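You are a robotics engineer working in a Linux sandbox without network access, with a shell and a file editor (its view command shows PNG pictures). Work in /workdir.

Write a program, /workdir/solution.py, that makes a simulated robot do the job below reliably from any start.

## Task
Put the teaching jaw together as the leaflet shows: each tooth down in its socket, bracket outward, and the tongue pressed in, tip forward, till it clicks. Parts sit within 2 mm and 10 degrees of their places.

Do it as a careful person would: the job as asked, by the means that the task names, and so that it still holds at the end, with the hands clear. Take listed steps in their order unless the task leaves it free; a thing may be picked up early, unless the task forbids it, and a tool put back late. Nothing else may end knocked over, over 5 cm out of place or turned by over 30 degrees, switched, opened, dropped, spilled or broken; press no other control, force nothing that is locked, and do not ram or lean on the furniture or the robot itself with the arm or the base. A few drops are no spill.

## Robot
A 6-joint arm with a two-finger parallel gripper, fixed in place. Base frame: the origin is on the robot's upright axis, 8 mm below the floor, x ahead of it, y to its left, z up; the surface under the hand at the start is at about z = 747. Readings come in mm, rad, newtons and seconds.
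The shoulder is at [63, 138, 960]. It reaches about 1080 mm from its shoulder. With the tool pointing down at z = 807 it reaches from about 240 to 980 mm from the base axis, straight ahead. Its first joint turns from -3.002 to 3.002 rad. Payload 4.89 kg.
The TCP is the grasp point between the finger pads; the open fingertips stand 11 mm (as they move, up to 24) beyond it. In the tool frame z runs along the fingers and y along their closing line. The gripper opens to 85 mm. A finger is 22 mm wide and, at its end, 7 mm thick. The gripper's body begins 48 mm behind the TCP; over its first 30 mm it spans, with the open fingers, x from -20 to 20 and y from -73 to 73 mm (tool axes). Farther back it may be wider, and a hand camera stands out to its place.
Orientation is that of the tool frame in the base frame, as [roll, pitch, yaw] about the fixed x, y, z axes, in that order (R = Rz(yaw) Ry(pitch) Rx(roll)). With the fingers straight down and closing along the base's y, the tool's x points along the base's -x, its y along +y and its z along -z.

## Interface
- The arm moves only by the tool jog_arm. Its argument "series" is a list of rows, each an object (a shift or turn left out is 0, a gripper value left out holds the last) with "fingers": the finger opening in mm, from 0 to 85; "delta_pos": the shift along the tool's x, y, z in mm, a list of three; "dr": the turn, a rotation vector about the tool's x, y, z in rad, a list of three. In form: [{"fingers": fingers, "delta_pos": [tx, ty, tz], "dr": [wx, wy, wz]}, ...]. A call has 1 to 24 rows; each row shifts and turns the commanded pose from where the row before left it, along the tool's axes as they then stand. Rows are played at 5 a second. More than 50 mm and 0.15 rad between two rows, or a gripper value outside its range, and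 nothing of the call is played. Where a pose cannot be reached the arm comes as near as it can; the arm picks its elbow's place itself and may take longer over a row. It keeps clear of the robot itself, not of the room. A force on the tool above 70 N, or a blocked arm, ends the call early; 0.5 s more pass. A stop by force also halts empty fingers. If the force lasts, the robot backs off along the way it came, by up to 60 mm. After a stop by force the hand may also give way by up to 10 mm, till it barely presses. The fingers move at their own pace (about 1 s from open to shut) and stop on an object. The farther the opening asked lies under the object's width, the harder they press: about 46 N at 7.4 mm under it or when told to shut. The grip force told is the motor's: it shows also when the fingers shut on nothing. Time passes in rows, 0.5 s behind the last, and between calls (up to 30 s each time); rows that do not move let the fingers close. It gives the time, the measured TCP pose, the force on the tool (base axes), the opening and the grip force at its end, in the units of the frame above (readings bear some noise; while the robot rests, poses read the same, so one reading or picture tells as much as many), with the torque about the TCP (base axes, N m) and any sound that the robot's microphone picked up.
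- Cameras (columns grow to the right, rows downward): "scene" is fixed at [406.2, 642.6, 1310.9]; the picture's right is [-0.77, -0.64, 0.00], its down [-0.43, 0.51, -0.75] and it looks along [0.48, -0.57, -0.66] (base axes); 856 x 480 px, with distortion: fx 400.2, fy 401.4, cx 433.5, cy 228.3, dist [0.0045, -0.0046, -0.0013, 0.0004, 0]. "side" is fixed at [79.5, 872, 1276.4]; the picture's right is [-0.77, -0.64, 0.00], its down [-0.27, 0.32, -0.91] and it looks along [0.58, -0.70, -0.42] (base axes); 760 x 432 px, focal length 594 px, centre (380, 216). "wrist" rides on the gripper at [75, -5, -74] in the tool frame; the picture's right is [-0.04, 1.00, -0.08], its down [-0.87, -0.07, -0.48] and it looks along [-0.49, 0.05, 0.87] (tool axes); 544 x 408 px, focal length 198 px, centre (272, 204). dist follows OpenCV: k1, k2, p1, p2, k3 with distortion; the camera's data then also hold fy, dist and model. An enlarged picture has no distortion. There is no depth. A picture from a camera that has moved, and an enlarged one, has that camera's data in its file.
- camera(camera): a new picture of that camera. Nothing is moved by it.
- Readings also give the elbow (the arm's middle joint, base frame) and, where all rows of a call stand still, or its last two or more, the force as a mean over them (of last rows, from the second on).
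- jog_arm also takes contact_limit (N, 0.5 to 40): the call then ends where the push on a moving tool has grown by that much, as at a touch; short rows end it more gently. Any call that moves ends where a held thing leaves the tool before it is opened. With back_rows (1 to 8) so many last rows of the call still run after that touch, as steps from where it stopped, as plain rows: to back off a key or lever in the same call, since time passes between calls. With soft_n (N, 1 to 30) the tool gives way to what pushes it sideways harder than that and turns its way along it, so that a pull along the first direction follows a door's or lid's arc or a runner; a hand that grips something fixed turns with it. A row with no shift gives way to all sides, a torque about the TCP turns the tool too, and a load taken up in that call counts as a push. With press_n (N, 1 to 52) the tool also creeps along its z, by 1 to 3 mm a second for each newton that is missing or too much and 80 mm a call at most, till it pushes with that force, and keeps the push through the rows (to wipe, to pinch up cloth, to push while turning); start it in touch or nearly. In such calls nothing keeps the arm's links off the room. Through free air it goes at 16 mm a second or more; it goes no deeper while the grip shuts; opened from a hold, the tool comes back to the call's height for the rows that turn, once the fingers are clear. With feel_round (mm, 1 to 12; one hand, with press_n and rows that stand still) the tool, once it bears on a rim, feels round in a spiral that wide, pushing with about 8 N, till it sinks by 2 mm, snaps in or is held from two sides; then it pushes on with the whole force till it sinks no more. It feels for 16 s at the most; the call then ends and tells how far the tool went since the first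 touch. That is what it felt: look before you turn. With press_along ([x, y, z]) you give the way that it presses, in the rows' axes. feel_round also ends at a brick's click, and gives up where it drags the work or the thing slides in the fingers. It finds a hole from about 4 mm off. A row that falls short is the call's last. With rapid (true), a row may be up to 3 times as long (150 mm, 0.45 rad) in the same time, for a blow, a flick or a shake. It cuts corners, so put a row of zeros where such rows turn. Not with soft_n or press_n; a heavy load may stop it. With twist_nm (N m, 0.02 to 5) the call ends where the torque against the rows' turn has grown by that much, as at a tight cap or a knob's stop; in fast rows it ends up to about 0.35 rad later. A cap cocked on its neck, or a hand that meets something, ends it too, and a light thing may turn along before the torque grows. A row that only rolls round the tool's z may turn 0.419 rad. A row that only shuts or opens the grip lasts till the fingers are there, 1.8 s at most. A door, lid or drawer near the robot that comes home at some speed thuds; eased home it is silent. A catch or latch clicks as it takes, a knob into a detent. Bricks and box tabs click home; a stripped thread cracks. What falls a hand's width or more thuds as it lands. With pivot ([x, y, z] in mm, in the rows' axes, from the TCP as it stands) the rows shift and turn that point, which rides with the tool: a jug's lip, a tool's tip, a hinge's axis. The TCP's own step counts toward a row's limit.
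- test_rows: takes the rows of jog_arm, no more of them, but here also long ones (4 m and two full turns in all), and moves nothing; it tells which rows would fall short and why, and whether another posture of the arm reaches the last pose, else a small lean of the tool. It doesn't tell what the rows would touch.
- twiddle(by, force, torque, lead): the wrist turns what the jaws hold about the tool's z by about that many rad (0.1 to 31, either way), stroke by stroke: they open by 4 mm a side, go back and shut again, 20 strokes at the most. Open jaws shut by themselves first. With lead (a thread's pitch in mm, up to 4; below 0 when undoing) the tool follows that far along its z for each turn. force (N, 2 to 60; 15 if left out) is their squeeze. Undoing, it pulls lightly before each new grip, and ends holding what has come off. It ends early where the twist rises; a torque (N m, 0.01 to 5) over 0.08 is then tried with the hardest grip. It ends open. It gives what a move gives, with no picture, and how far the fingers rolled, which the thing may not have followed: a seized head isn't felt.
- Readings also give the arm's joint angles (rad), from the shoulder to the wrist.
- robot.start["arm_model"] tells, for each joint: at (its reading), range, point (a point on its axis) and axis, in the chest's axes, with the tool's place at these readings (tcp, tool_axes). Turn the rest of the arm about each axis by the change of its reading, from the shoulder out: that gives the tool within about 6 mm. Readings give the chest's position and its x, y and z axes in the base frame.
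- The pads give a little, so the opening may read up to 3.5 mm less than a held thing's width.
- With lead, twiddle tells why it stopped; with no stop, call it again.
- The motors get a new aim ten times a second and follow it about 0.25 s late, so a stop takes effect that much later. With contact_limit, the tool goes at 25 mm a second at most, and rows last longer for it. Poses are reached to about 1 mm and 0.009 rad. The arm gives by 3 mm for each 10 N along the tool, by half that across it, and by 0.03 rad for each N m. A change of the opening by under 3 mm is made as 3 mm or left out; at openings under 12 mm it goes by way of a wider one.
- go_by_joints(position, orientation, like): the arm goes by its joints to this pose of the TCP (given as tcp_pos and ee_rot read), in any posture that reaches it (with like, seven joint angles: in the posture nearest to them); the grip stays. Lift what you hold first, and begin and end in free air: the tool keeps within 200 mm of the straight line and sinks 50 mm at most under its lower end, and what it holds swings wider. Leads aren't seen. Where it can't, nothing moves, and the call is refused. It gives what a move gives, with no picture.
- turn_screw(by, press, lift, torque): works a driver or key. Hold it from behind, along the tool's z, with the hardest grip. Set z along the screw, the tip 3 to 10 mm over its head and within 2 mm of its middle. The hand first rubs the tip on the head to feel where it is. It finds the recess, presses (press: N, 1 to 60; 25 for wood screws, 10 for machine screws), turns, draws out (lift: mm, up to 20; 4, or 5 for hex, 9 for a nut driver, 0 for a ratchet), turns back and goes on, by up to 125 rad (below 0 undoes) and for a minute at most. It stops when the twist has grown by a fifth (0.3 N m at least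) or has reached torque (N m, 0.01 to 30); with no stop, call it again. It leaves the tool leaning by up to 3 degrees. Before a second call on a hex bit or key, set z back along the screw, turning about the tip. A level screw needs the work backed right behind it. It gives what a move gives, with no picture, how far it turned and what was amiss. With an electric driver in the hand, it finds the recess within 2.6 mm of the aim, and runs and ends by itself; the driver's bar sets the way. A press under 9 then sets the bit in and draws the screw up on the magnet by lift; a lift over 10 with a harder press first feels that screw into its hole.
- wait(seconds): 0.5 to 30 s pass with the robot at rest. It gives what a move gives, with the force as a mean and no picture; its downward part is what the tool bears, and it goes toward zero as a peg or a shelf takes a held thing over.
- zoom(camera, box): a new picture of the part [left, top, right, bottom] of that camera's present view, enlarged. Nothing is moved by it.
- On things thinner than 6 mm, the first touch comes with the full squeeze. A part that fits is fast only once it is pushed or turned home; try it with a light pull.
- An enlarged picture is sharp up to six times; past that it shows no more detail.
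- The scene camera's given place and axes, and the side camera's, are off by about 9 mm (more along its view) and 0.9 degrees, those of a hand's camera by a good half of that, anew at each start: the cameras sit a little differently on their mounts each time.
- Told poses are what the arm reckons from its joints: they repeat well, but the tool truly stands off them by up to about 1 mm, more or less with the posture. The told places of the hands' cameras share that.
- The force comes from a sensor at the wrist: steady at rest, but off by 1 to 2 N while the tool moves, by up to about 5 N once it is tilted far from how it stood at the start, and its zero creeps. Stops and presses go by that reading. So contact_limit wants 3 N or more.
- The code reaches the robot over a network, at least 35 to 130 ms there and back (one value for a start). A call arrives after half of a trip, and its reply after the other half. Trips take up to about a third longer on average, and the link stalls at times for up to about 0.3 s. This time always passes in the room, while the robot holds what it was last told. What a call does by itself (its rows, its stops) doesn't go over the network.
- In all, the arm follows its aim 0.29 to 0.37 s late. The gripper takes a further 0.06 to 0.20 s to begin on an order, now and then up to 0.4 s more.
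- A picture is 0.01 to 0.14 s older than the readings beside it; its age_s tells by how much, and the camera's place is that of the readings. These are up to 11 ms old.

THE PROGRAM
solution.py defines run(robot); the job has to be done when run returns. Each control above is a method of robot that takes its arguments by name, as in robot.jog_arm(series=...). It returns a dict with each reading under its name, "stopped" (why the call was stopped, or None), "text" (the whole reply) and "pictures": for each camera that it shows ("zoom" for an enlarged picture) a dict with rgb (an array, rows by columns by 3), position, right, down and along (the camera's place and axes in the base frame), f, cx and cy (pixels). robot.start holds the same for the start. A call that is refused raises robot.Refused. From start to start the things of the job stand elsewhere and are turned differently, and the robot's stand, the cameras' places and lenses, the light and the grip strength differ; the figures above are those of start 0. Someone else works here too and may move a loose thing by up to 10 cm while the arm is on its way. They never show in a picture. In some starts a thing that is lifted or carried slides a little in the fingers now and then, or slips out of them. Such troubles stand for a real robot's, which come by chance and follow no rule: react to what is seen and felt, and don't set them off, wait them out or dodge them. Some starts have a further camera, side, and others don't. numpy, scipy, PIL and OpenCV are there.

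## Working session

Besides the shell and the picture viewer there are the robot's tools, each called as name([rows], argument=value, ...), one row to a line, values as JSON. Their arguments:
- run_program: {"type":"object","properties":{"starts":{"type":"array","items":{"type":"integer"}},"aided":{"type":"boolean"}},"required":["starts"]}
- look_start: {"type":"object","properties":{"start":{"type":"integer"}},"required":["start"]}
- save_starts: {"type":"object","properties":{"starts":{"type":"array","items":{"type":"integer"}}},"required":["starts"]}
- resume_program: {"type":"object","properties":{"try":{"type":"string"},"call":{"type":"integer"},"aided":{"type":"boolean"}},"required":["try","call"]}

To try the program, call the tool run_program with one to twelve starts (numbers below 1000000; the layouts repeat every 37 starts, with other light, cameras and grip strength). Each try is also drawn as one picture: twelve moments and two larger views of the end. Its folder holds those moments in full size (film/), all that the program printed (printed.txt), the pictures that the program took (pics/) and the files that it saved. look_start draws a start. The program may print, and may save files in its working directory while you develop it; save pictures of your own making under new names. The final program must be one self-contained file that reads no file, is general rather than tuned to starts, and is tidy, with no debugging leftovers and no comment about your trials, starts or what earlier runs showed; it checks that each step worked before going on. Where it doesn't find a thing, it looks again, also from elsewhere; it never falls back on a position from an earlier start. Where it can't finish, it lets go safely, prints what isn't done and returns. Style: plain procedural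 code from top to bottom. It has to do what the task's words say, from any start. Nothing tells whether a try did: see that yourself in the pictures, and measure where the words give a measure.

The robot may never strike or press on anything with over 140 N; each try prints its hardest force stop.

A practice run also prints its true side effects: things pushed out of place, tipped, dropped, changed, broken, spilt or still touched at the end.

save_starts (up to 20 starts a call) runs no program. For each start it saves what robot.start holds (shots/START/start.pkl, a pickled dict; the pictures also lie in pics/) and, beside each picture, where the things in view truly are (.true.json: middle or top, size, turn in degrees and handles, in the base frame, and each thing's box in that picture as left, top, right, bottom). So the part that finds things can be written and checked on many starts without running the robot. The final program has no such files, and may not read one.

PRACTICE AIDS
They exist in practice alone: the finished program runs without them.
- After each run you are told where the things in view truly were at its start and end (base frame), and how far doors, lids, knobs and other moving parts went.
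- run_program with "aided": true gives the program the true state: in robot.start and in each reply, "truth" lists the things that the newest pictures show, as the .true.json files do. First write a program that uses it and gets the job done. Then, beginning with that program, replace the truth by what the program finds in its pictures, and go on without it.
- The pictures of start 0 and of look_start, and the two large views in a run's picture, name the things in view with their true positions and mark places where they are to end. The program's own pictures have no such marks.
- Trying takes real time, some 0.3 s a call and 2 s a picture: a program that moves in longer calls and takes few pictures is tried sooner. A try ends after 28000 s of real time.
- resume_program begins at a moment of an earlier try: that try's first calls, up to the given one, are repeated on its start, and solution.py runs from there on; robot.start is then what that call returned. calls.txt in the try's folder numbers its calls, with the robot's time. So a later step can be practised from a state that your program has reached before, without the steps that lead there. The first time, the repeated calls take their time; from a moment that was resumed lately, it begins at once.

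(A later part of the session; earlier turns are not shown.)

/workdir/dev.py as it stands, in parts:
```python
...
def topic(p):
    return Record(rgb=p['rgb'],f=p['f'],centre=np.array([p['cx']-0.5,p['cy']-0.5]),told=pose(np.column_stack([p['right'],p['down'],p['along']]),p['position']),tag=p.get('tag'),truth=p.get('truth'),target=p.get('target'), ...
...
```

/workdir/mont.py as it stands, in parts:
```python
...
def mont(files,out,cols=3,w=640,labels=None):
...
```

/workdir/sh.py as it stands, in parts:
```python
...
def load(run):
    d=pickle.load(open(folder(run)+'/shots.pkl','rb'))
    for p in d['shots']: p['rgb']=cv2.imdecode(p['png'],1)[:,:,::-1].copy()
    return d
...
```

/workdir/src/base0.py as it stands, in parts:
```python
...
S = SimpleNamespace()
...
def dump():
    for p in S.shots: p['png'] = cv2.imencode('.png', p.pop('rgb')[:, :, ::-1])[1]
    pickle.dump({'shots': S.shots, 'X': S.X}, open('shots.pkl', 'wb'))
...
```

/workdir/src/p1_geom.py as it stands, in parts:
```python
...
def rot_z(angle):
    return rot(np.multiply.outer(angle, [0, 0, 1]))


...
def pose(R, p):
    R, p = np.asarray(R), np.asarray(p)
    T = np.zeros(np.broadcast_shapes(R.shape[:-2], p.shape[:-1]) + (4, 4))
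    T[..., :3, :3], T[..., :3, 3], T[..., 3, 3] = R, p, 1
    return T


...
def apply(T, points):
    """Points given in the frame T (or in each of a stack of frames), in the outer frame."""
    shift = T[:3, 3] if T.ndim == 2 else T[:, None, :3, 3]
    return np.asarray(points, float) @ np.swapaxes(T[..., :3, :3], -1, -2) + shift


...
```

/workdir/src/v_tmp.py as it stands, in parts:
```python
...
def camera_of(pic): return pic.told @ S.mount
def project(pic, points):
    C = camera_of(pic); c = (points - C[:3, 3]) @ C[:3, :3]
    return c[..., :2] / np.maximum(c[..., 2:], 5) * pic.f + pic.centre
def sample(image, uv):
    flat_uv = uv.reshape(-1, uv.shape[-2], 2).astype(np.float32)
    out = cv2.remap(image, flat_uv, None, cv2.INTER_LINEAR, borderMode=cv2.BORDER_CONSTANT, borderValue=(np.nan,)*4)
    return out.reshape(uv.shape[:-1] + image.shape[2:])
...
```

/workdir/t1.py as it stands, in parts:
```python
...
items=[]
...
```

```bash
cd /workdir && cat l1.py && cat sh.py mont.py && cat t1.py && python3 -c "
import pickle,numpy as np
np.set_printoptions(precision=2,suppress=True,linewidth=190)
s=pickle.load(open('shapes.pkl','rb'))
for k,v in s.items():
    print(k)
    for a,b in v.items(): print(' ',a,np.round(np.array(b,float),1).tolist())
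" && cat src/e4.py src/e5.py
```

```text
from dev import *
cal=pickle.load(open('cal.pkl','rb')); ims=[]
for r in ('7_12','7_21','7_28','7_14'):
    S.mount,J,s=cal[r]; pics=[topic(p) for p in load(r)['shots']]; tz=J[2,3]-51.8*s
    w=cv2.imread(folder(r)+'/pics/000_wrist.png')[100:200,200:350,::-1]; print(r,s,np.median(w.reshape(-1,3),0),np.median(pics[5].rgb.reshape(-1,3),0))
    xs,ys=np.meshgrid(np.arange(1150,280,-2.),np.arange(850,-250,-2.),indexing='ij'); P=np.dstack([xs,ys,0*xs+tz])
    st=np.array([sample(p.rgb.astype(np.float32),project(p,P)) for p in pics[:6]]); d=np.array([norm(P-p.told[:3,3]) for p in pics])+1e4*np.isnan(st[...,0])
    ims.append(np.nan_to_num(np.take_along_axis(st,d.argmin(0)[None,...,None],0)[0]).astype(np.uint8)[:,:,::-1].copy())
mont(ims,'tmp/a.png',4,470)
# leaflet corners in start 0 from the scene and side cameras
S.mount=np.eye(4); import json
def ray(f,u,v):
    p=json.load(open(f)); p['rgb']=0; p=topic(p); return p.told[:3,3],unit(p.told[:3,:3]@np.r_[(np.array([u,v])-p.centre)/p.f,1])
f='runs/004_start0/pics/001_zoom.png'
def onz(o,d,z): return o+d*(z-o[2])/d[2]
bl,br=onz(*ray(f,363,473),747),onz(*ray(f,667,287),747); print(bl,br,norm(bl-br))
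e=unit(br-bl)
for (u,v),b in (((193,137),bl),((569,12),br),((245,382),bl)):
    o,d=ray(f,u,v); p=o+d*((b-o)@e)/(d@e); print(p-b,norm(p-b))
import pickle,cv2,sys,glob,numpy as np
from mont import mont
def folder(run):
    a=str(run).split('_')
    return glob.glob(f'/workdir/runs/{int(a[0]):03d}_'+('start'+a[1] if len(a)>1 else '*'))[0]
def load(run):
    d=pickle.load(open(folder(run)+'/shots.pkl','rb'))
    for p in d['shots']: p['rgb']=cv2.imdecode(p['png'],1)[:,:,::-1].copy()
    return d
if __name__=='__main__':
    ims=[];labs=[]
    for r in sys.argv[1].split(','):
        d=load(r); idx=eval('list(np.r_['+sys.argv[2]+'])')
        ims+=[d['shots'][i]['rgb'][:,:,::-1].copy() for i in idx]; labs+=[f"{r} {i} {d['shots'][i].get('tag')}" for i in idx]
    mont(ims,sys.argv[5] if len(sys.argv)>5 else 'tmp/a.png',int(sys.argv[3]),int(sys.argv[4]),labs)
import sys,cv2,numpy as np
def mont(files,out,cols=3,w=640,labels=None):
    ims=[]
    for i,f in enumerate(files):
        im=cv2.imread(f) if isinstance(f,str) else f
        im=cv2.resize(im,(w,int(im.shape[0]*w/im.shape[1])),interpolation=cv2.INTER_AREA if im.shape[1]>w else cv2.INTER_CUBIC)
        lab=labels[i] if labels else (f[-28:] if isinstance(f,str) else str(i))
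        cv2.putText(im,str(lab),(3,14),0,0.45,(0,255,255),1)
        ims.append(im)
    h=max(i.shape[0] for i in ims)
    ims=[np.pad(i,((0,h-i.shape[0]),(0,0),(0,0))) for i in ims]
    while len(ims)%cols: ims.append(np.zeros_like(ims[0]))
    cv2.imwrite(out,np.vstack([np.hstack(ims[i:i+cols]) for i in range(0,len(ims),cols)]))
if __name__=='__main__':
    mont(sys.argv[4:],sys.argv[1],int(sys.argv[2]),int(sys.argv[3]))
from dev import *
cal=pickle.load(open('cal.pkl','rb'))
items=[]
for r in ['6']+RUNS:
    S.mount,J,s=cal[r]; pics=[topic(p) for p in load(r)['shots']]; dev_colours(pics); print(r,S.white,S.table_colour-S.white,S.rack_blue)
    groups={}
    for i,p in enumerate(pics):
        if p.tag not in('jaw','survey','model tongue'): groups.setdefault(tuple(p.target),[]).append(i)
    out=[]
    for g,idx in groups.items():
        ps=[pics[i] for i in idx]; t=min(ps[0].truth,key=lambda t:norm(np.array(t['centre'])-g))
        if norm(np.array(t['centre'])-g)>15: continue
        for p in ps: classify(p)
        pieces=[p*s for p in tooth_pieces(SHAPES[kind_of(t)])]; allp=np.vstack(pieces); mid=(allp.min(0)+allp.max(0))/2
        sunk=t['foot_top_z'][0]>J[2,3]-52*s+4
        if t['tilt']<5: Rs=[rot_z(np.radians(t['yaw']))]
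        else: Rs=[rot_z(a)@rot_y(np.radians(t['tilt']))@rot_z(b) for a in np.arange(0,6.28,0.3) for b in np.arange(4)*np.pi/2]
        Ts=sorted([pose(R,t['centre']-R@mid) for R in Rs],key=lambda T:-agreement(ps,pieces,T,sunk))[:4]
        Ts=[fit(ps,pieces,T,sunk,[5,5,2,.5,.5,.5]) for T in Ts]; sc=[agreement(ps,pieces,T,sunk) for T in Ts]; T=Ts[np.argmax(sc)]
        out.append('%s%s %.2f %.1f'%(kind_of(t)[:3],'LS'[int(sunk)],max(sc),norm(apply(T,mid)-t['centre'])))
        items.append(dict(run=r,idx=idx,kind=kind_of(t),T=T,sunk=sunk,s=s,truth=t,col=(S.white,S.table_colour,S.rack_blue),score=max(sc)))
        for p in ps: p.maps=p.look=None
    print('  ',' | '.join(out))
pickle.dump(items,open('items.pkl','wb'))
incisor
  crown [[0.0, 5.4, -8.0, 8.0, 2.2], [3.9, 6.0, -9.6, 9.5, 2.5], [10.5, 6.9, -8.3, 9.1, 2.5], [14.6, 7.3, -8.2, 7.8, 3.3], [20.5, 8.2, -6.8, 4.6, 2.8], [26.2, 8.4, -4.8, 0.8, 3.4], [28.8, 7.9, -3.9, -1.2, 3.4]]
  root [[0.0, 5.4, 8.0], [-24.4, 3.1, 4.3], [-26.8, 1.2, 2.0]]
  bracket [13.0, -11.1, 4.8, 5.1]
canine
  crown [[0.0, 7.4, -9.6, 9.6, 2.2], [5.1, 9.3, -10.7, 11.0, 2.1], [12.1, 10.1, -10.8, 11.1, 2.1], [18.8, 10.8, -10.3, 9.3, 2.0], [24.7, 9.8, -8.6, 6.1, 2.1], [29.7, 6.6, -6.7, 2.7, 2.2], [34.6, 1.3, -4.4, -1.8, 2.2]]
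  root [[0.0, 7.4, 9.6], [-24.9, 4.0, 5.0], [-27.3, 1.0, 1.3]]
  bracket [15.7, -13.1, 5.2, 5.1]
premolar
  crown [[0.0, 7.7, -9.9, 9.9, 2.2], [3.4, 9.0, -12.0, 11.9, 2.2], [8.7, 9.4, -11.7, 12.2, 2.7], [16.4, 10.6, -11.3, 11.6, 2.4], [19.5, 10.1, -11.2, 11.1, 2.2], [23.7, 6.0, -10.1, 9.9, 2.5], [26.3, 1.1, -8.3, 8.3, 3.4]]
  root [[0.0, 7.7, 9.9], [-24.5, 3.7, 5.2], [-26.8, 1.9, 2.6]]
  bracket [12.1, -13.8, 5.0, 5.1]
large molar
  crown [[0.0, 14.1, -13.1, 13.1, 3.0], [2.4, 14.5, -14.5, 14.7, 3.9], [8.1, 17.3, -14.9, 15.2, 3.4], [14.3, 17.5, -15.3, 15.8, 3.1], [18.2, 16.5, -14.3, 14.2, 3.4], [22.2, 13.8, -12.5, 12.1, 4.3], [24.7, 9.9, -8.3, 7.8, 3.7]]
  root [[0.0, 14.1, 13.1], [-8.2, 11.6, 11.7], [-26.5, 7.4, 3.3]]
  bracket [11.0, -17.4, 5.1, 5.0]
small molar
  crown [[0.0, 11.5, -11.2, 11.2, 3.0], [3.8, 12.9, -12.5, 11.9, 3.8], [8.9, 13.9, -13.1, 12.9, 3.7], [14.2, 14.7, -13.4, 12.9, 3.1], [18.1, 13.8, -12.6, 12.2, 3.3], [21.4, 11.5, -10.6, 10.3, 5.6], [23.9, 8.4, -7.6, 7.4, 4.0]]
  root [[0.0, 11.5, 11.2], [-8.0, 10.2, 9.5], [-27.0, 7.7, 4.3]]
  bracket [11.3, -15.8, 5.2, 5.1]
G=[[9.62,-70.70,11.4],[27.44,-63.40,31.9],[43.84,-49.30,47.4],[57.67,-29.75,60.0],[67.74,-7.98,69.5],[76.12,21.57,78.3],[80.45,56.15,87.1]]
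J=pose(rotz(np.radians(-95)),[700.92,219.3,799.2])
def sock(i,sx): return J@pose(rotz(sx*np.radians(G[i][2])),[sx*G[i][0],G[i][1],0])
def tip(w): return 24-13*((w-8)/77)**2
def tr(p):
    t=min(S.shots[-1]['truth'],key=lambda t:np.linalg.norm(np.array(t['centre'])-p)); return t
def goto(T,**k):
    move(T,**k); move(T,**k)
def high(T): return pose(T[:3,:3],[T[0,3],T[1,3],900])
def do(name,P,D,pitch,zc,w,drop,inpad=(0,8)):
    best=None
    for flip in (0,np.pi):
        R=roty(pitch)@rotz(flip)@DOWN
        s=1 if flip==0 else -1
        Gr=pose(R,np.array([0,0,zc])-R@[s*inpad[0],0,tip(w)-inpad[1]])
        q0,q1=ik(P@Gr),ik(D@Gr)
        if q0 is None or q1 is None: continue
        c=max(abs(q0[5]),abs(q1[5]))+ (5 if (P@Gr)[2,0]<-0.2 else 0)
        if best is None or c<best[0]: best=(c,Gr)
    print('==',name,best[0]); Gr=best[1]; A=P@Gr; B=D@Gr
    move(high(S.T),high(A),up(A,40),fingers=w+14); move(up(A,3)); move(A,contact_limit=8); grip(w-10); show('grip')
    move(up(A,50),step=15); move(high(A),high(B),up(B,45)); move(up(B,45)); show('over'); zoom_at(D[:3,3]+[0,0,45],35,tag=name)
    zoom_at(D[:3,3]+[0,0,70],110,cam='scene',tag=name)
    t=tr(D[:3,3]+[0,0,45]); print('held',np.round(t['centre']-D[:3,3],1),t['yaw']-np.degrees(np.arctan2(D[1,0],D[0,0])),t['tilt'])
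    move(up(B,drop),step=5,contact_limit=8); show('down'); print('  dz',np.round(S.T[:3,3]-B[:3,3],1))
    grip(w+10); show('open'); move(up(S.T,50),step=20); zoom_at(D[:3,3]+[0,0,10],35,tag=name)
    t=tr(D[:3,3]); print('seat',np.round(t['centre']-D[:3,3],1),t['yaw']-np.degrees(np.arctan2(D[1,0],D[0,0])),t['tilt'])
def run(robot):
    begin(robot); S.cams = robot.start['pictures']
    for w in (85,55,30,20,0):
        goto(pose(DOWN,[500,260,747+32]),fingers=w); move(pose(DOWN,[500,260,747+5]),step=1.5,contact_limit=3); note(robot.wait(seconds=0.5)); show('touch %d'%w)
        move(up(S.T,15))
        if w in(85,20): zoom_at(S.T[:3,3]+[0,0,90],130,cam='side')
    r=np.radians
    do('small molar',pose(rotz(r(-88)),[717,412,782.5]),sock(6,-1),0,12,28,-4)
    do('large molar',pose(rotz(r(88)),[659,476,782.5]),sock(5,-1)@pose(rotz(r(8)),[1.5,0,0]),0,12,32,8)
    do('premolar',pose(rotz(r(88)),[719,474,782.5]),sock(4,-1)@pose(rotz(r(20)),[0,0,0]),0,12,25,5)
    do('canine',pose(rotz(r(117)),[779,472,784]),sock(2,-1)@pose(rotz(r(10)),[0,0,0]),0,13,23,-4)
    do('incisor',pose(rotz(r(94)),[750,30,783]),sock(1,-1)@pose(rotz(r(15)),[0,0,0]),0,12,19,15)
    dump()
G=[[9.62,-70.70,11.4],[27.44,-63.40,31.9],[43.84,-49.30,47.4],[57.67,-29.75,60.0],[67.74,-7.98,69.5],[76.12,21.57,78.3],[80.45,56.15,87.1]]
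J=pose(rotz(np.radians(-89)),[589.16,321.91,786.3]); TZ=734.6
def sock(i,sx): return J@pose(rotz(sx*np.radians(G[i][2])),[sx*G[i][0],G[i][1],0])
def tip(w): return np.interp(w,[0,20,30,55,70,85],[24.3,24.4,23.9,20.3,16.5,11])
def tr(p):
    t=min(S.shots[-1]['truth'],key=lambda t:np.linalg.norm(np.array(t['centre'])-p)+1000*('jaw' in t['name'])); return t
def goto(T,**k):
    move(T,**k); move(T,**k)
def show(tag):
    r=S.last; print(tag,r['tcp_pos'],'F',r['force'],'op',r['opening'],r['gripper_force'],(r['stopped'] or '')[:50],[l for l in r['text'].split('\n') if 'ound' in l or 'lick' in l])
def high(T): return pose(T[:3,:3],[T[0,3],T[1,3],900])
def lying(neck,hz,upv):
    upv=unit(upv); z=np.array([0,0,1.]); h=unit(z-upv*upv[2]); A=np.column_stack([h,np.cross(upv,h),upv])
    return pose(rotz(np.radians(hz))@A.T,neck)
def do(name,P,D,pitch,zc,w,drop,inpad=(0,8),psi=0):
    best=None
    for flip in (0,np.pi):
        R=rotz(psi)@roty(pitch)@rotz(flip)@DOWN
        s=1 if flip==0 else -1
        Gr=pose(R,np.array([0,0,zc])-R@[s*inpad[0],0,tip(w)-inpad[1]])
        low=app(P@Gr,[[x,y,tip(w)] for x in(-11,11) for y in (-w/2-10,w/2+10)])[:,2].min()-TZ
        if low<0.8: Gr=inv(P)@up(P@Gr,0.8-low)
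        q0,q1=ik(P@Gr),ik(D@Gr)
        if q0 is None or q1 is None: continue
        c=max(abs(q0[5]),abs(q1[5])); c+= (5 if (P@Gr)[2,0]<-0.2 else 0)+10*(c>2.95)
        if best is None or c<best[0]: best=(c,Gr,low)
    print('==',name,best[0],best[2]); Gr=best[1]; A=P@Gr; B=D@Gr
    if best[0]>4: return
    move(high(S.T),high(A),up(A,40),fingers=w+14); move(up(A,3)); move(A,contact_limit=8); show('at'); grip(w-10); show('grip')
    move(up(A,50),step=15); move(high(A)); zoom_at(app(S.T@inv(Gr),[0,0,0]),35+w-20,tag=name); move(high(B),up(B,45)); move(up(B,45)); zoom_at(D[:3,3]+[0,0,45],35+w-20,tag=name)
    t=tr(D[:3,3]+[0,0,45]); print('held',np.round(t['centre']-D[:3,3],1),round(t['yaw']-np.degrees(np.arctan2(D[1,0],D[0,0]))),t['tilt'])
    if name=='tongue':
        zoom_at(D[:3,3]+[0,0,45],50,cam='side',tag=name)
        move(up(B,drop),step=5,contact_limit=8); show('down')
        for i in range(10): move(up(S.T,-2) if i==0 else S.T) if i==0 else play([{'delta_pos':[0,0,2]}]); show('press')
    else: move(up(B,drop),step=5,contact_limit=8); show('down')
    print('  dz',np.round(S.T[:3,3]-B[:3,3],1))
    zoom_at(D[:3,3]+[0,0,30],60,cam='scene',tag=name)
    grip(w+7); move(up(S.T,50),step=20); zoom_at(D[:3,3]+[0,0,10],35+w-20,tag=name)
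    t=tr(D[:3,3]); print('seat',np.round(t['centre']-D[:3,3],1),round(t['yaw']-np.degrees(np.arctan2(D[1,0],D[0,0]))),t['tilt'])
def run(robot):
    begin(robot); S.cams = robot.start['pictures']
    r=np.radians
    c=S.cams['side']['position']; p=np.array([430,380,1010]); a=np.arctan2(*(c-p)[1::-1])
    for yaw,w in ((a-np.pi,85),(a-np.pi,30),(a-np.pi/2,30)):
        el=np.arcsin(unit(c-p-[0,0,60])[2])
        goto(pose(tool(yaw,el,a),p),fingers=w); zoom_at(app(S.T,[0,0,-90]),130,cam='side')
    do('premolar',lying([743.1,216.31,743.43],71,[-.98,0,.17]),sock(3,1),-r(70),9,25,14,(0,8))
    do('canine',lying([539.4,-21.69,742.79],-8,[-.98,0,.15]),sock(2,1),-r(40),9,23,12,(-5,5))
    do('incisor',lying([449.61,112.25,740.56],-49,[-.99,0,.12]),sock(0,1),-r(38),7,19,20,(-6,4))
    do('incisor',pose(rotz(r(-110)),[664,105,771]),sock(1,1),0,22,17,20,(0,8),np.pi/2)
    do('tongue',pose(rotz(r(-10)),[715,28,771]),J@pose(np.eye(3),[0,20,-17]),0,14,55,-2,(0,9))
    dump()
```

View /workdir/start0/pics/000_scene.png

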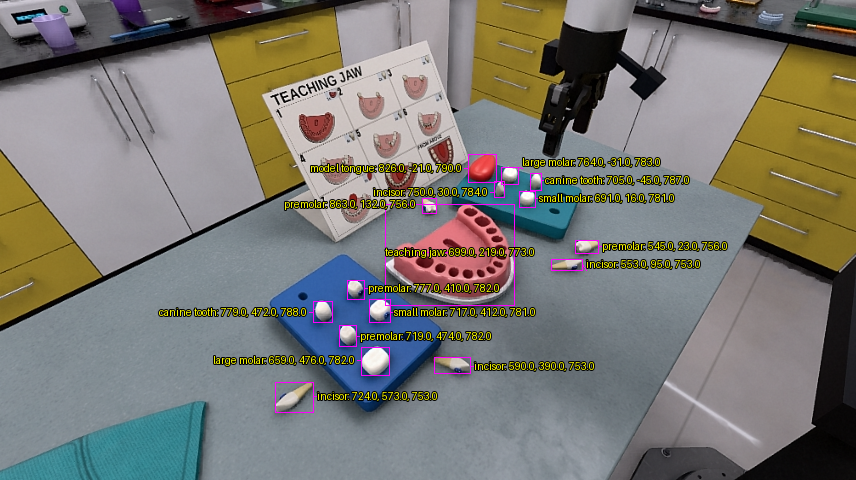

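```bash
cd /workdir && sed -i 's/d=np.array(\[norm(P-p.told\[:3,3\]) for p in pics\])/d=np.array([norm(P-p.told[:3,3]) for p in pics[:6]])/' l1.py && python3 l1.py && cat src/e3.py
```

```text
7_12 1.0004304328482023 [179. 213. 253.] [180. 212. 234.]
7_21 0.9739099712408261 [211. 201. 226.] [208. 207. 210.]
7_28 0.9416702646646903 [148. 152. 154.] [158. 169. 158.]
7_14 0.8923386966577266 [172. 174. 160.] [158. 181. 175.]Traceback (most recent call last):
  File "/workdir/l1.py", line 16, in <module>
    bl,br=onz(*ray(f,363,473),747),onz(*ray(f,667,287),747); print(bl,br,norm(bl-br))
               ~~~^^^^^^^^^^^
  File "/workdir/l1.py", line 13, in ray
    p=json.load(open(f)); p['rgb']=0; p=topic(p); return p.told[:3,3],unit(p.told[:3,:3]@np.r_[(np.array([u,v])-p.centre)/p.f,1])
    return loads(fp.read(),
                 ~~~~~~~^^
  File "<frozen codecs>", line 325, in decode
UnicodeDecodeError: 'utf-8' codec can't decode byte 0x89 in position 0: invalid start byte
```

```bash
cd /workdir && ls runs/004_start0/pics | head -20 && sed -i "s#001_zoom.png#001_zoom.json#" l1.py && python3 l1.py; cat src/e3.py
```

```text
000_scene.json
000_scene.png
000_side.json
000_side.png
000_wrist.json
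000_wrist.png
001_zoom.json
001_zoom.png
002_zoom.json
002_zoom.png
003_zoom.json
003_zoom.png
004_zoom.json
004_zoom.png
005_zoom.json
005_zoom.png
006_zoom.json
006_zoom.png
7_12 1.0004304328482023 [179. 213. 253.] [180. 212. 234.]
7_21 0.9739099712408261 [211. 201. 226.] [208. 207. 210.]
7_28 0.9416702646646903 [148. 152. 154.] [158. 169. 158.]
7_14 0.8923386966577266 [172. 174. 160.] [158. 181. 175.]
[939.92 313.83 747.  ] [ 914.9  -111.08  747.  ] 425.64592747398416
[151.27  -8.91 265.22] 305.4556168926398
[151.87  -8.94 266.81] 307.1378976722016
[197.07 -11.6   -2.52] 197.4253827330127
def view(p, dist, az, off, half, tag, low=105):
    """camera looks at p; the ray leans by off towards az"""
    best=None
    for k in range(8):
      for yaw in np.arange(-3,3.1,0.3):
        for aim in (0.0,0.2,0.4,0.6):
            ray = unit(np.array([np.sin(off)*np.cos(az),np.sin(off)*np.sin(az),-np.cos(off)])+0.12*k*unit([p[0]-60,p[1],0]))
            R0 = rotz(yaw)@DOWN; d = R0 @ np.array([-np.sin(aim), 0, np.cos(aim)])
            c = np.cross(d,ray); R = rotv(c)@R0; d = R @ np.array([-np.sin(aim), 0, np.cos(aim)])
            D=dist
            while True:
                T = pose(R, np.asarray(p) - d * D - R @ S.X[:3, 3])
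                if min(T[2,3], (T@S.X)[2,3]-15) > S.tz + low: break
                D += 5
            q = ik(T)
            if q is None or abs(q[5])>2.8 or q[2]<0.3: continue
            cost=np.linalg.norm(c)*3+abs(q[5]-S.q[5])*0.3+ max((T@S.X)[0,3]-800,0)*0.02+max(app(T,[0,0,-200])[0]-830,0)*0.05
            if best is None or cost<best[0]: best=(cost,T)
      if best: break
    if not best: print('no view',tag); return
    move(best[1]); zoom_at(p, half, tag=tag)['target']=np.array(p)
def run(robot):
    begin(robot); S.cams = robot.start['pictures']
    tr = robot.start['truth']; S.tz = tr[0]['foot_top_z'][0]
    for x,y,off in ((520,20,0),(810,20,.25),(810,320,.25),(790,610,.35),(520,610,0),(520,320,0)):
        view([x,y,740], 440, np.arctan2(y,x), off, 175, 'survey')
    jaw = np.array(tr[0]['centre']) + [0, 0, 20]
    view(jaw, 330, 0, 0.1, 105, 'jaw')
    view(jaw, 190, 1.3, 0.55, 105, 'jaw')
    view(jaw, 190, -1.3, 0.55, 105, 'jaw')
    view(jaw, 160, 0, 0.3, 105, 'jaw')
    rng=np.random.default_rng(int(jaw[0]))
    for t in sorted(tr[1:],key=lambda t:t['centre'][1]):
        if t['tilt']<5 and t['foot_top_z'][0]>S.tz+4 and 'tongue' not in t['name'] and rng.random()<0.45: continue
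        p = np.array(t['centre'])+[0,0,10*(t['tilt']<5)]; h = 65 if 'tongue' in t['name'] else 42
        view(p, 170, 0, 0.1, h, t['name'])
        view(p, 170, rng.uniform(-1.6,1.6), 0.6, h, t['name'])
    dump()
```

View /workdir/tmp/a.png

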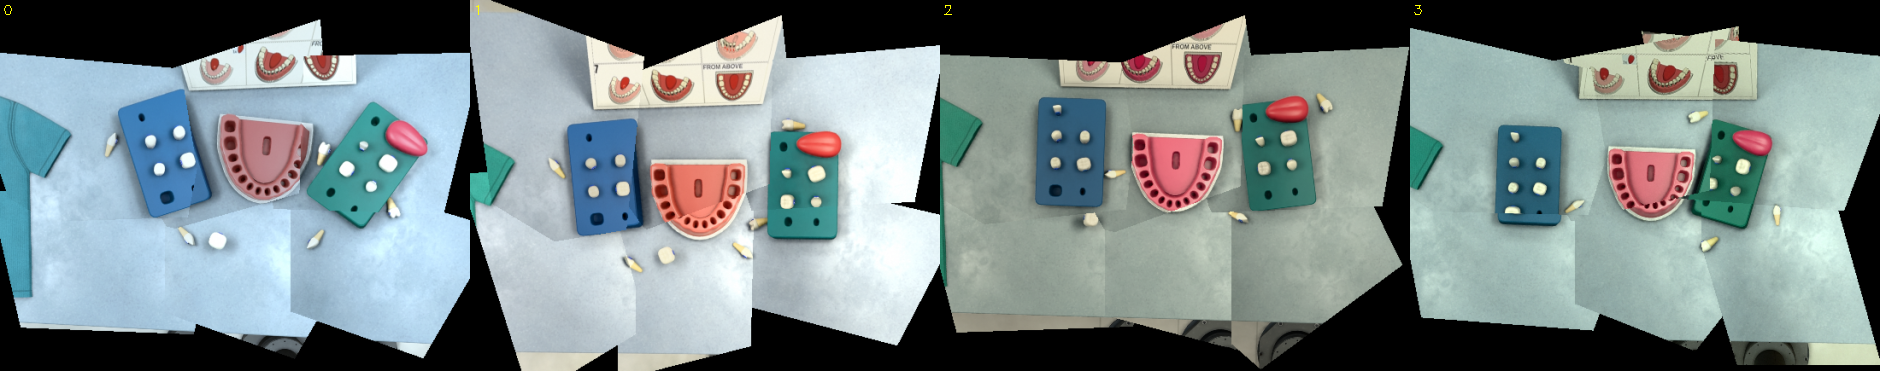

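View /workdir/runs/004_start0/pics/001_zoom.png

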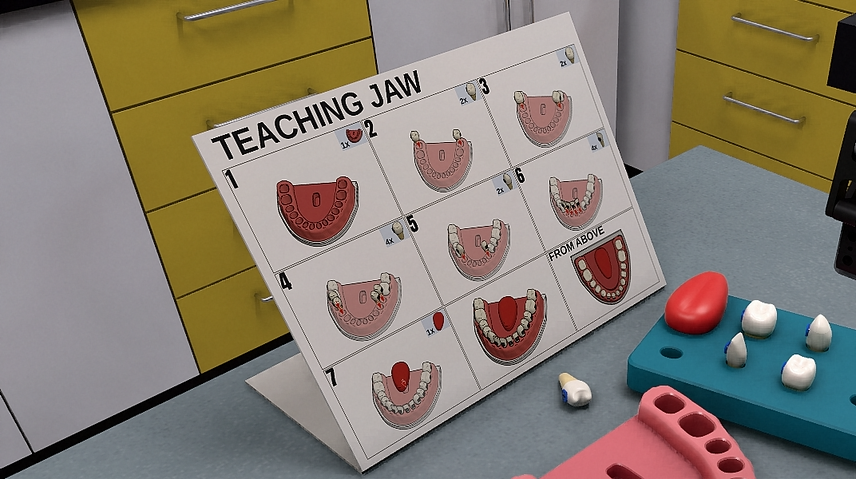

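```bash
cd /workdir && cat > l2.py <<'EOF'
from dev import *
import json,glob
z=cv2.imread('runs/004_start0/pics/001_zoom.png')
H=cv2.getPerspectiveTransform(np.float32([[193,137],[569,12],[667,287],[363,473]]),np.float32([[0,0],[420,0],[420,300],[0,300]]))
tpl=cv2.warpPerspective(z,H,(420,300)); tg=cv2.cvtColor(tpl,cv2.COLOR_BGR2GRAY).astype(np.float32)
ims=[];labs=[];res={}
for s in range(40):
    st=pickle.load(open(f'shots/{s}/start.pkl','rb')); p=st['pictures']['scene']; 
    tr=json.load(open(f'shots/{s}/pics/000_scene.true.json'))
    tr=tr if isinstance(tr,list) else tr['things']
    jaw=[t for t in tr if 'jaw' in t['name']][0]; tz=jaw['foot_top_z'][0]
    S.mount=np.eye(4); q=topic(p); best=None
    g=cv2.cvtColor(p['rgb'],cv2.COLOR_RGB2GRAY).astype(np.float32)
    t4=cv2.resize(tg,(105,75),interpolation=cv2.INTER_AREA)
    for x in range(740,1060,10):
      for yaw in np.arange(-.3,.31,.05):
        a,b=np.meshgrid(np.arange(600,-600,-4.),np.arange(330,-30,-4.))
        F=pose(rot_z(yaw),[x,300,tz]); P=apply(F,np.dstack([b*.5,a,b*.866]).reshape(-1,3)).reshape(a.shape+(3,))
        w=np.nan_to_num(sample(g,project(q,P)))
        m=cv2.matchTemplate(w,t4,cv2.TM_CCOEFF_NORMED); i,j=np.unravel_index(m.argmax(),m.shape)
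        if best is None or m.max()>best[0]: best=(m.max(),F,600-4*j,330-4*i,yaw)
    sc,F,a0,b0,yaw=best
    a,b=np.meshgrid(a0-np.arange(420.),b0-np.arange(300.)); P=apply(F,np.dstack([b*.5,a,b*.866]).reshape(-1,3)).reshape(a.shape+(3,))
    w=np.nan_to_num(sample(p['rgb'].astype(np.float32),project(q,P))); w=np.clip(w*220/np.median(w,(0,1)),0,255).astype(np.uint8)[:,:,::-1]
    c=apply(F,[0,a0-210,0]); res[s]=(c,yaw)
    print(s,round(float(sc),2),c[:2].round(),(c-jaw['centre'])[:2].round(),round(np.degrees(yaw)),b0,jaw['yaw'],'side' in st['pictures'],np.round(p['position']))
    ims.append(w[30:215].copy()); labs.append(s)
mont(ims,'tmp/a.png',5,380,labs); pickle.dump(res,open('leaf.pkl','wb'))
EOF
python3 l2.py
```

```text
0 0.91 [901. 114.] [ 202. -105.] -3 318 -95.0 True [ 406.  643. 1311.]
1 0.67 [989. 330.] [183.  12.] 3 270 -88.0 True [ 404.  494. 1453.]
2 0.92 [937. 366.] [259. -18.] -6 294 -102.0 True [ 402. -489. 1471.]
3 0.9 [959. 286.] [213. -59.] -6 278 -109.0 True [ 408.  645. 1298.]
4 0.69 [910. 426.] [196.  40.] 0 274 -85.0 True [ 400.  648. 1447.]
5 0.93 [890. 290.] [196. -14.] 3 294 -75.0 True [ 400.  646. 1457.]
6 0.91 [849. 243.] [267. -92.] 9 270 -173.0 True [ 229.  647. 1469.]
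7 0.95 [876. 326.] [168. -16.] 9 278 87.0 True [ 229.  496. 1303.]
8 0.62 [1000.  334.] [250.  55.] 0 270 -83.0 True [ 407.  494. 1311.]
9 0.71 [940. 174.] [264. -48.] 0 270 -4.0 True [ 404.  493. 1453.]
10 0.85 [832. 454.] [227.  41.] 3 270 -93.0 True [  61.  653. 1312.]
11 0.75 [826. 242.] [239. -80.] 6 270 -89.0 True [ 227.  498. 1455.]
12 0.32 [977.  77.] [ 207. -157.] 14 270 -96.0 True [ 222.  640. 1305.]
13 0.67 [1006.  182.] [249. -25.] 3 270 -101.0 True [ 405.  493. 1462.]
14 0.45 [930. 234.] [214. -54.] 0 290 -92.0 True [ 401.  642. 1288.]
15 0.21 [1128.   -4.] [ 421. -368.] 14 270 -102.0 True [  54.  491. 1459.]
16 0.42 [928. 183.] [201. -48.] -6 282 164.0 True [ 400. -488. 1311.]
17 0.9 [888. 353.] [234.   3.] -9 274 -86.0 True [ 406.  497. 1464.]
18 0.88 [900. 290.] [219. -11.] 0 282 -95.0 True [ 408.  500. 1470.]
19 0.57 [943. 274.] [200. -61.] 6 270 -162.0 True [ 226.  492. 1457.]
20 0.93 [957. 370.] [261. -31.] 3 270 -91.0 True [ 407.  497. 1308.]
21 0.63 [917. 366.] [237.  53.] 3 270 -90.0 True [ 407.  646. 1470.]
22 0.88 [801. 386.] [193.  28.] 6 286 -96.0 True [ 403.  642. 1469.]
23 0.77 [910. 238.] [319. -11.] 0 270 177.0 True [ 227.  645. 1465.]
24 0.82 [950. 258.] [264.   7.] 0 270 -86.0 True [ 410.  498. 1456.]
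25 0.95 [885. 350.] [214.  24.] 6 282 -74.0 True [ 227.  644. 1458.]
26 0.71 [955. 376.] [218.  60.] -11 270 -86.0 True [ 224. -492. 1451.]
27 0.94 [794. 258.] [181. -72.] -9 294 -170.0 True [ 230.  498. 1473.]
28 0.48 [970. 374.] [229.  74.] 0 270 -92.0 True [ 404.  492. 1292.]
29 0.79 [860. 310.] [177.  63.] 0 270 -178.0 True [ 226. -493. 1469.]
30 0.94 [907. 480.] [234.  91.] -9 282 71.0 True [ 408.  498. 1310.]
31 0.89 [910. 298.] [231.  -8.] 3 286 -107.0 True [ 407.  495. 1462.]
32 0.94 [909. 294.] [257.  24.] -6 306 -95.0 True [ 407.  644. 1462.]
33 0.86 [940. 290.] [260.  10.] 0 270 84.0 True [ 223. -642. 1452.]
34 0.29 [820. 178.] [143. -89.] 0 270 -89.0 True [ 397.  644. 1470.]
35 0.95 [913. 226.] [195. -33.] -6 306 -82.0 True [ 407.  498. 1456.]
36 0.75 [926. 382.] [270.  36.] 3 270 178.0 True [ 402.  502. 1456.]
37 0.84 [950.  98.] [ 251. -121.] -3 270 -95.0 True [ 410.  490. 1305.]
38 0.66 [981. 330.] [175.  12.] -3 270 -88.0 True [ 225. -642. 1454.]
39 0.94 [925. 354.] [247. -30.] -6 294 -102.0 True [ 225.  496. 1466.]
```

```bash
cd /workdir && cat > l2.py <<'EOF'
from dev import *
import json,glob
z=cv2.imread('runs/004_start0/pics/001_zoom.png')
H=cv2.getPerspectiveTransform(np.float32([[193,137],[569,12],[667,287],[363,473]]),np.float32([[0,0],[420,0],[420,300],[0,300]]))
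tpl=cv2.warpPerspective(z,H,(420,300)); tg=cv2.cvtColor(tpl,cv2.COLOR_BGR2GRAY).astype(np.float32)
ims=[];labs=[];res={}
from scipy.optimize import minimize
for s in range(40):
    st=pickle.load(open(f'shots/{s}/start.pkl','rb')); p=st['pictures']['scene']; 
    tr=json.load(open(f'shots/{s}/pics/000_scene.true.json'))
    tr=tr if isinstance(tr,list) else tr['things']
    jaw=[t for t in tr if 'jaw' in t['name']][0]; tz=jaw['foot_top_z'][0]
    S.mount=np.eye(4); q=topic(p); best=None
    g=cv2.GaussianBlur(cv2.cvtColor(p['rgb'],cv2.COLOR_RGB2GRAY).astype(np.float32),(0,0),1)
    for sc in (0.8,0.86,0.93,1,1.07):
      t4=cv2.resize(tg,(int(70*sc),int(50*sc)),interpolation=cv2.INTER_AREA)
      for x in range(740,1060,10):
       for yaw in np.arange(-.25,.26,.05):
        a,b=np.meshgrid(np.arange(500,-500,-6.),np.arange(t4.shape[0])[::-1]*6.+3)
        F=pose(rot_z(yaw),[x,300,tz]); P=apply(F,np.dstack([b*.5,a,b*.866]).reshape(-1,3)).reshape(a.shape+(3,))
        w=np.nan_to_num(sample(g,project(q,P)))
        m=cv2.matchTemplate(w,t4,cv2.TM_CCOEFF_NORMED); i,j=np.unravel_index(m.argmax(),m.shape)
        if best is None or m.max()>best[0]: best=(m.max(),np.r_[apply(F,[0,500-6*j-210*sc,0])[:2],yaw*200,sc*200,30*3])
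    t2=cv2.GaussianBlur(tg,(0,0),2.5)[1::3,1::3]
    def pts(v,k):
        a,b=np.meshgrid(210-np.arange(420.)[k//2::k],300-np.arange(300.)[k//2::k]); t=np.radians(v[4]/3)
        return apply(pose(rot_z(v[2]/200),[v[0],v[1],tz]),np.dstack([b*np.sin(t),a,b*np.cos(t)]).reshape(-1,3)*v[3]/200).reshape(a.shape+(3,))
    f=lambda v:-np.corrcoef(np.nan_to_num(sample(g,project(q,pts(v,3)))).ravel(),t2.ravel())[0,1]
    r=minimize(f,best[1],method='Nelder-Mead',options=dict(initial_simplex=best[1]+np.vstack([np.zeros(5),6*np.eye(5)]),xatol=.1)); v=r.x
    w=np.nan_to_num(sample(p['rgb'].astype(np.float32),project(q,pts(v,1)))); w=np.clip(w*220/np.median(w,(0,1)),0,255).astype(np.uint8)[:,:,::-1]
    res[s]=v
    print(s,round(-r.fun,2),v[:2].round(),(v[:2]-jaw['centre'][:2]).round(),round(np.degrees(v[2]/200)),round(v[3]/200,2),round(v[4]/3),round(max(jaw['size'][:2])/225,2),end=' | ' if s%2==0 else '\n')
    ims.append(w[30:215].copy()); labs.append(s)
mont(ims,'tmp/a.png',5,380,labs); pickle.dump(res,open('leaf.pkl','wb'))
EOF
python3 l2.py
```

```text
0 0.99 [928. 101.] [ 229. -118.] -3 1.02 29 1.0 | 1 0.99 [964. 334.] [158.  16.] 2 0.94 30 1.0
2 0.96 [932. 362.] [254. -22.] -6 0.99 29 0.96 | 3 0.98 [934. 302.] [188. -43.] -7 0.96 30 1.0
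4 0.95 [886. 438.] [172.  52.] -1 0.95 32 0.93 | 5 0.97 [886. 294.] [192. -10.] 2 0.99 30 0.95
6 0.99 [818. 254.] [236. -81.] 8 0.95 31 0.95 | 7 0.98 [845. 330.] [137. -12.] 9 0.97 30 0.9
8 0.98 [968. 340.] [218.  61.] -1 0.92 30 1.0 | 9 0.97 [914. 184.] [238. -38.] -2 0.93 30 0.98
10 0.97 [793. 463.] [188.  50.] 2 0.94 30 1.0 | 11 0.98 [800. 249.] [213. -73.] 4 0.94 32 1.0
12 0.71 [924. 229.] [154.  -5.] 3 0.88 28 1.0 | 13 0.98 [978. 193.] [221. -14.] 0 0.92 31 0.92
14 0.47 [917. 242.] [201. -46.] 1 0.98 28 0.89 | 15 0.34 [1086.   51.] [ 379. -313.] 25 0.72 28 0.97
16 0.5 [831. 100.] [ 104. -131.] -3 0.81 29 0.93 | 17 0.99 [863. 360.] [209.  10.] -9 0.97 31 0.91
18 0.99 [883. 297.] [202.  -4.] -1 0.97 32 1.0 | 19 0.95 [917. 283.] [174. -52.] 1 0.91 29 0.92
20 0.98 [918. 376.] [222. -25.] 2 0.96 30 0.97 | 21 0.97 [890. 371.] [210.  58.] 1 0.93 32 0.97
22 0.96 [785. 390.] [177.  32.] 5 0.98 31 0.99 | 23 0.99 [879. 251.] [288.   2.] -1 0.94 30 1.0
24 0.98 [917. 271.] [231.  20.] -1 0.95 32 1.0 | 25 0.98 [863. 355.] [192.  29.] 5 0.98 31 0.89
26 0.97 [921. 354.] [184.  38.] -11 0.92 30 0.94 | 27 0.98 [790. 261.] [177. -69.] -8 0.99 31 0.97
28 0.71 [942. 381.] [201.  81.] -1 0.93 32 0.94 | 29 0.98 [827. 285.] [144.  38.] 0 0.94 30 0.99
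30 0.99 [887. 483.] [214.  94.] -9 0.97 31 1.0 | 31 0.98 [899. 303.] [220.  -3.] 2 0.98 32 0.97
32 0.99 [919. 289.] [267.  19.] -5 1.01 31 0.92 | 33 0.96 [908. 266.] [228. -14.] 1 0.95 31 0.95
34 0.41 [771. 132.] [  94. -135.] -3 0.81 13 1.0 | 35 0.97 [923. 224.] [205. -35.] -5 1.0 30 0.92
36 0.98 [895. 390.] [239.  44.] 0 0.95 33 1.0 | 37 0.99 [911. 115.] [ 212. -104.] -2 0.95 31 1.0
38 0.95 [961. 305.] [155. -13.] 1 0.91 29 1.0 | 39 0.99 [920. 357.] [242. -27.] -6 1.0 32 0.96
```

View /workdir/tmp/a.png

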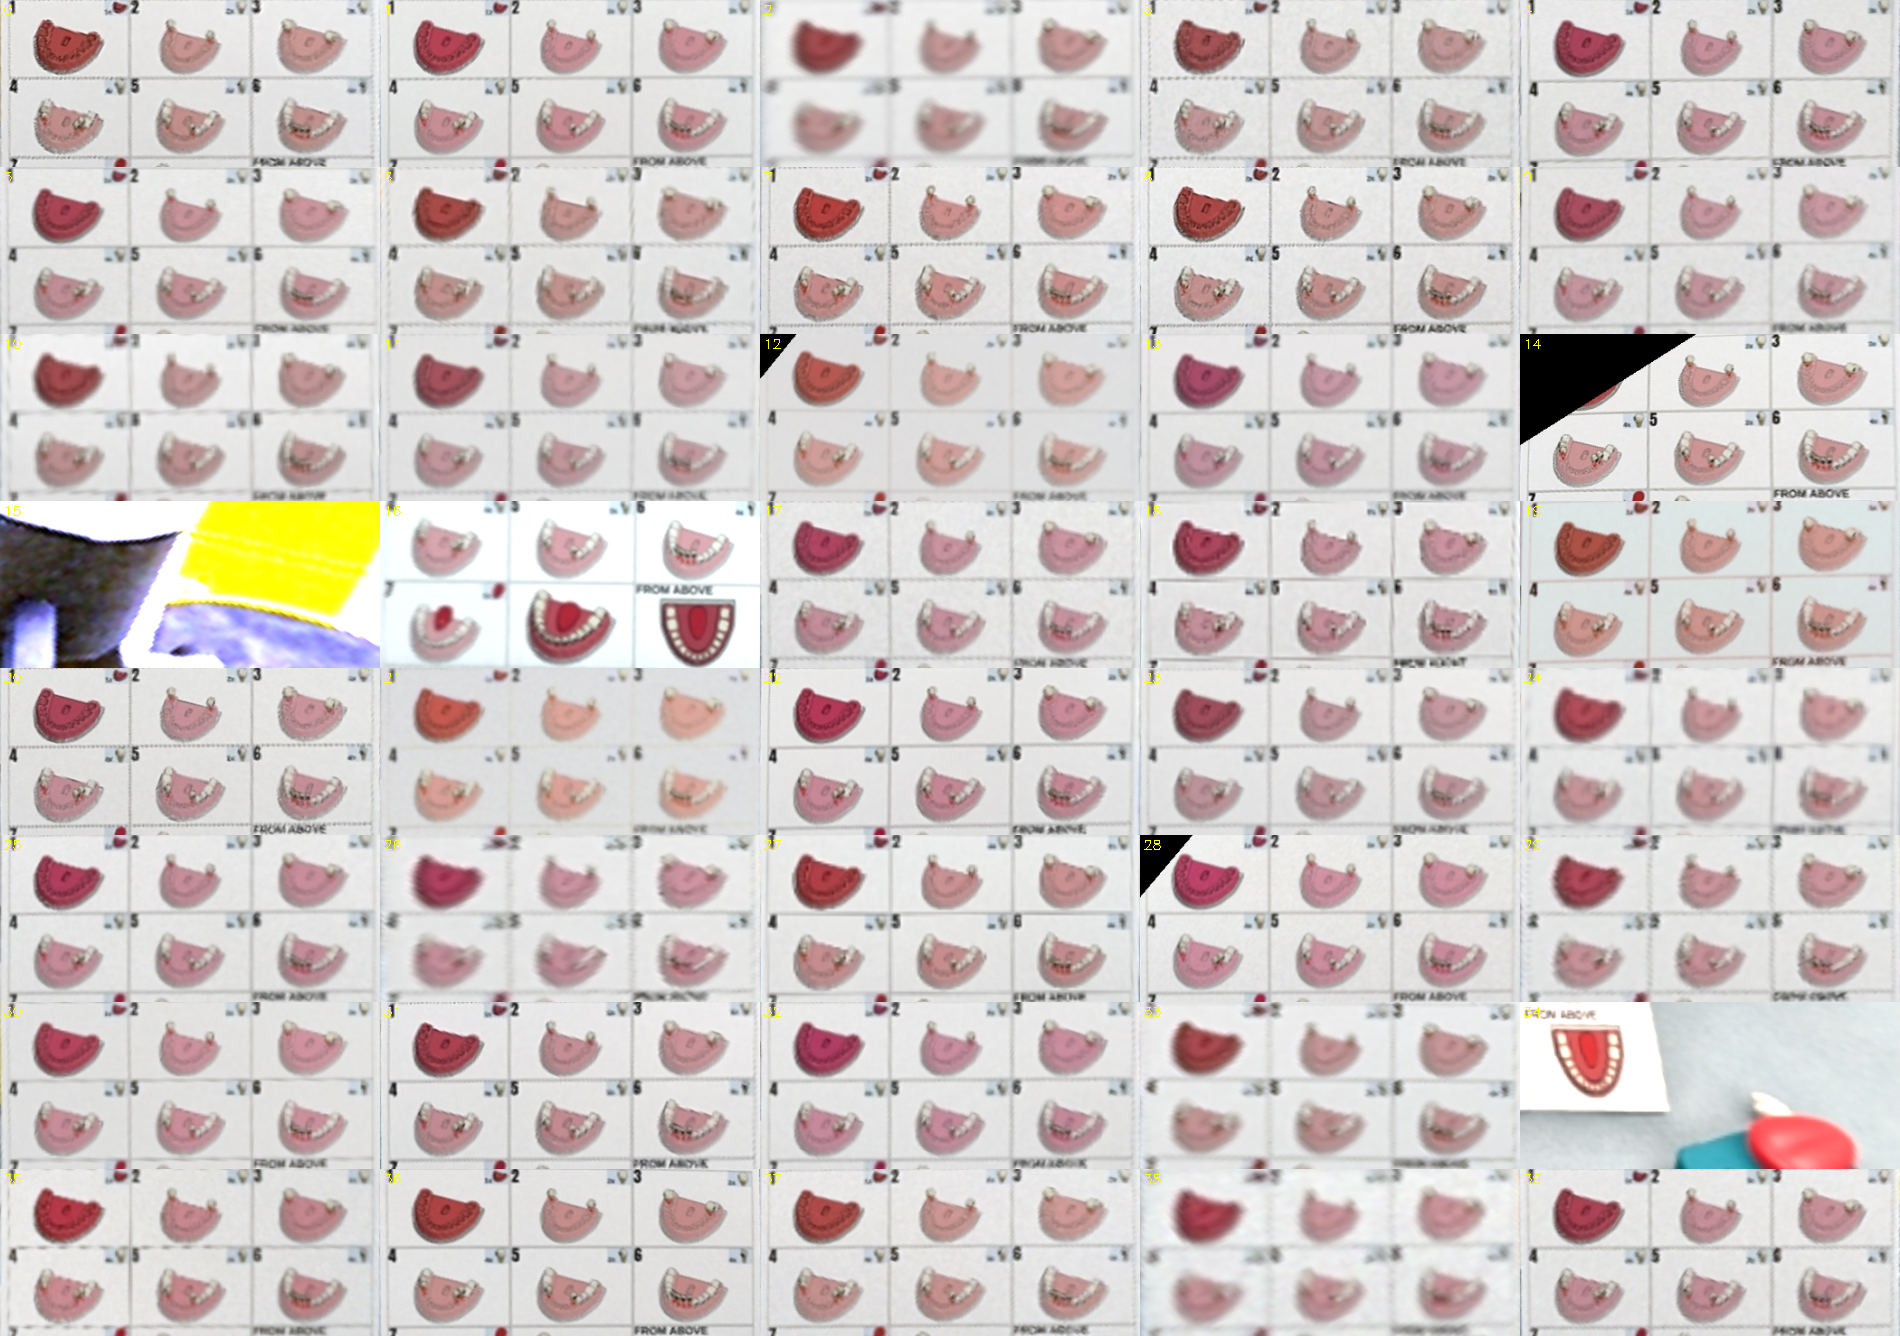

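```bash
cd /workdir && python3 sh.py 6 51:56 3 544 && python3 -c "
from dev import *
cal=pickle.load(open('cal.pkl','rb'))
S.mount,J,s=cal['6']; pics=[topic(p) for p in load('6')['shots']][51:56]
print([t for t in pics[0].truth if 'tongue' in t['name']], J, s)
for p in pics: print(camera_of(p)[:3,3],p.f)
"; cat runs/009_start11/printed.txt | tail -22
```

```text
[{'name': 'model tongue', 'centre': [715.0, 28.0, 778.0], 'size': [55.0, 95.0, 40.0], 'yaw': -10.0, 'tilt': 0, 'foot_top_z': [757.0, 798.0]}] [[  0.02   1.     0.   589.16]
 [ -1.     0.02   0.   321.91]
 [  0.     0.     1.   786.32]
 [  0.     0.     0.     1.  ]] 1.0000552070830073
[700.03 248.14 893.84] 903.2
[613.11 125.1  919.82] 724.3
[493.63  29.24 893.62] 903.2
[610.93 -68.   918.36] 724.3
[ 697.48 -192.61  894.6 ] 896.7
down [526.3, 293.2, 845.3] F [-0.1, -0.5, 0.4] op 16.3 41.6  []
  dz [ 0.1 -0.2 20.6]
seat [-0.2 -0.4  0.7] -1 0
== tongue 1.8719829864299724 41.39999999999998
stopped: stopped in row 1: the force on the tool changed by as much as was asked; the commanded pose now lies on the row's line, as far along as the tool got
at [715.7, 28.6, 810.1] F [1.2, -0.6, 2.8] op 69.2 0.9 stopped in row 1: the force on the tool changed by []
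stopped: stopped in row 1: the held thing left the tool; the commanded pose is now the measured one
grip [715.4, 29.0, 817.9] F [-1.6, -0.4, 6.0] op 43.9 0.3 stopped in row 1: the held thing left the tool; th []
held [-49.2 -58.3  16.7] 61 0
down [608.7, 322.4, 792.3] F [0.3, 0.0, 0.3] op 43.7 0.0  []
press [608.8, 322.4, 791.8] F [0.2, 0.0, 2.9] op 43.7 0.4  []
press [608.9, 322.4, 791.8] F [-0.6, -0.4, 7.5] op 43.7 1.4  []
press [609.3, 322.4, 791.8] F [-2.1, -1.3, 12.4] op 43.9 2.5  []
press [609.5, 322.4, 791.8] F [-3.3, -2.5, 15.8] op 44.4 3.5  []
press [609.6, 322.4, 791.7] F [-3.2, 1.3, 20.8] op 44.9 4.9  []
press [609.8, 322.4, 791.7] F [-4.6, 1.2, 25.5] op 44.9 6.2  []
press [609.8, 322.4, 791.7] F [-3.1, -1.5, 29.5] op 44.9 6.3  []
press [610.0, 322.3, 791.6] F [-3.4, -2.4, 33.3] op 45.3 7.6  []
press [610.2, 322.3, 791.5] F [-4.9, -1.4, 37.7] op 45.5 8.8  []
press [610.4, 322.3, 791.5] F [-5.7, -3.4, 41.3] op 46.0 10.4  []
  dz [ 1.2  0.  -3.1]
seat [-49.2 -58.3  16.7] 61 0
```

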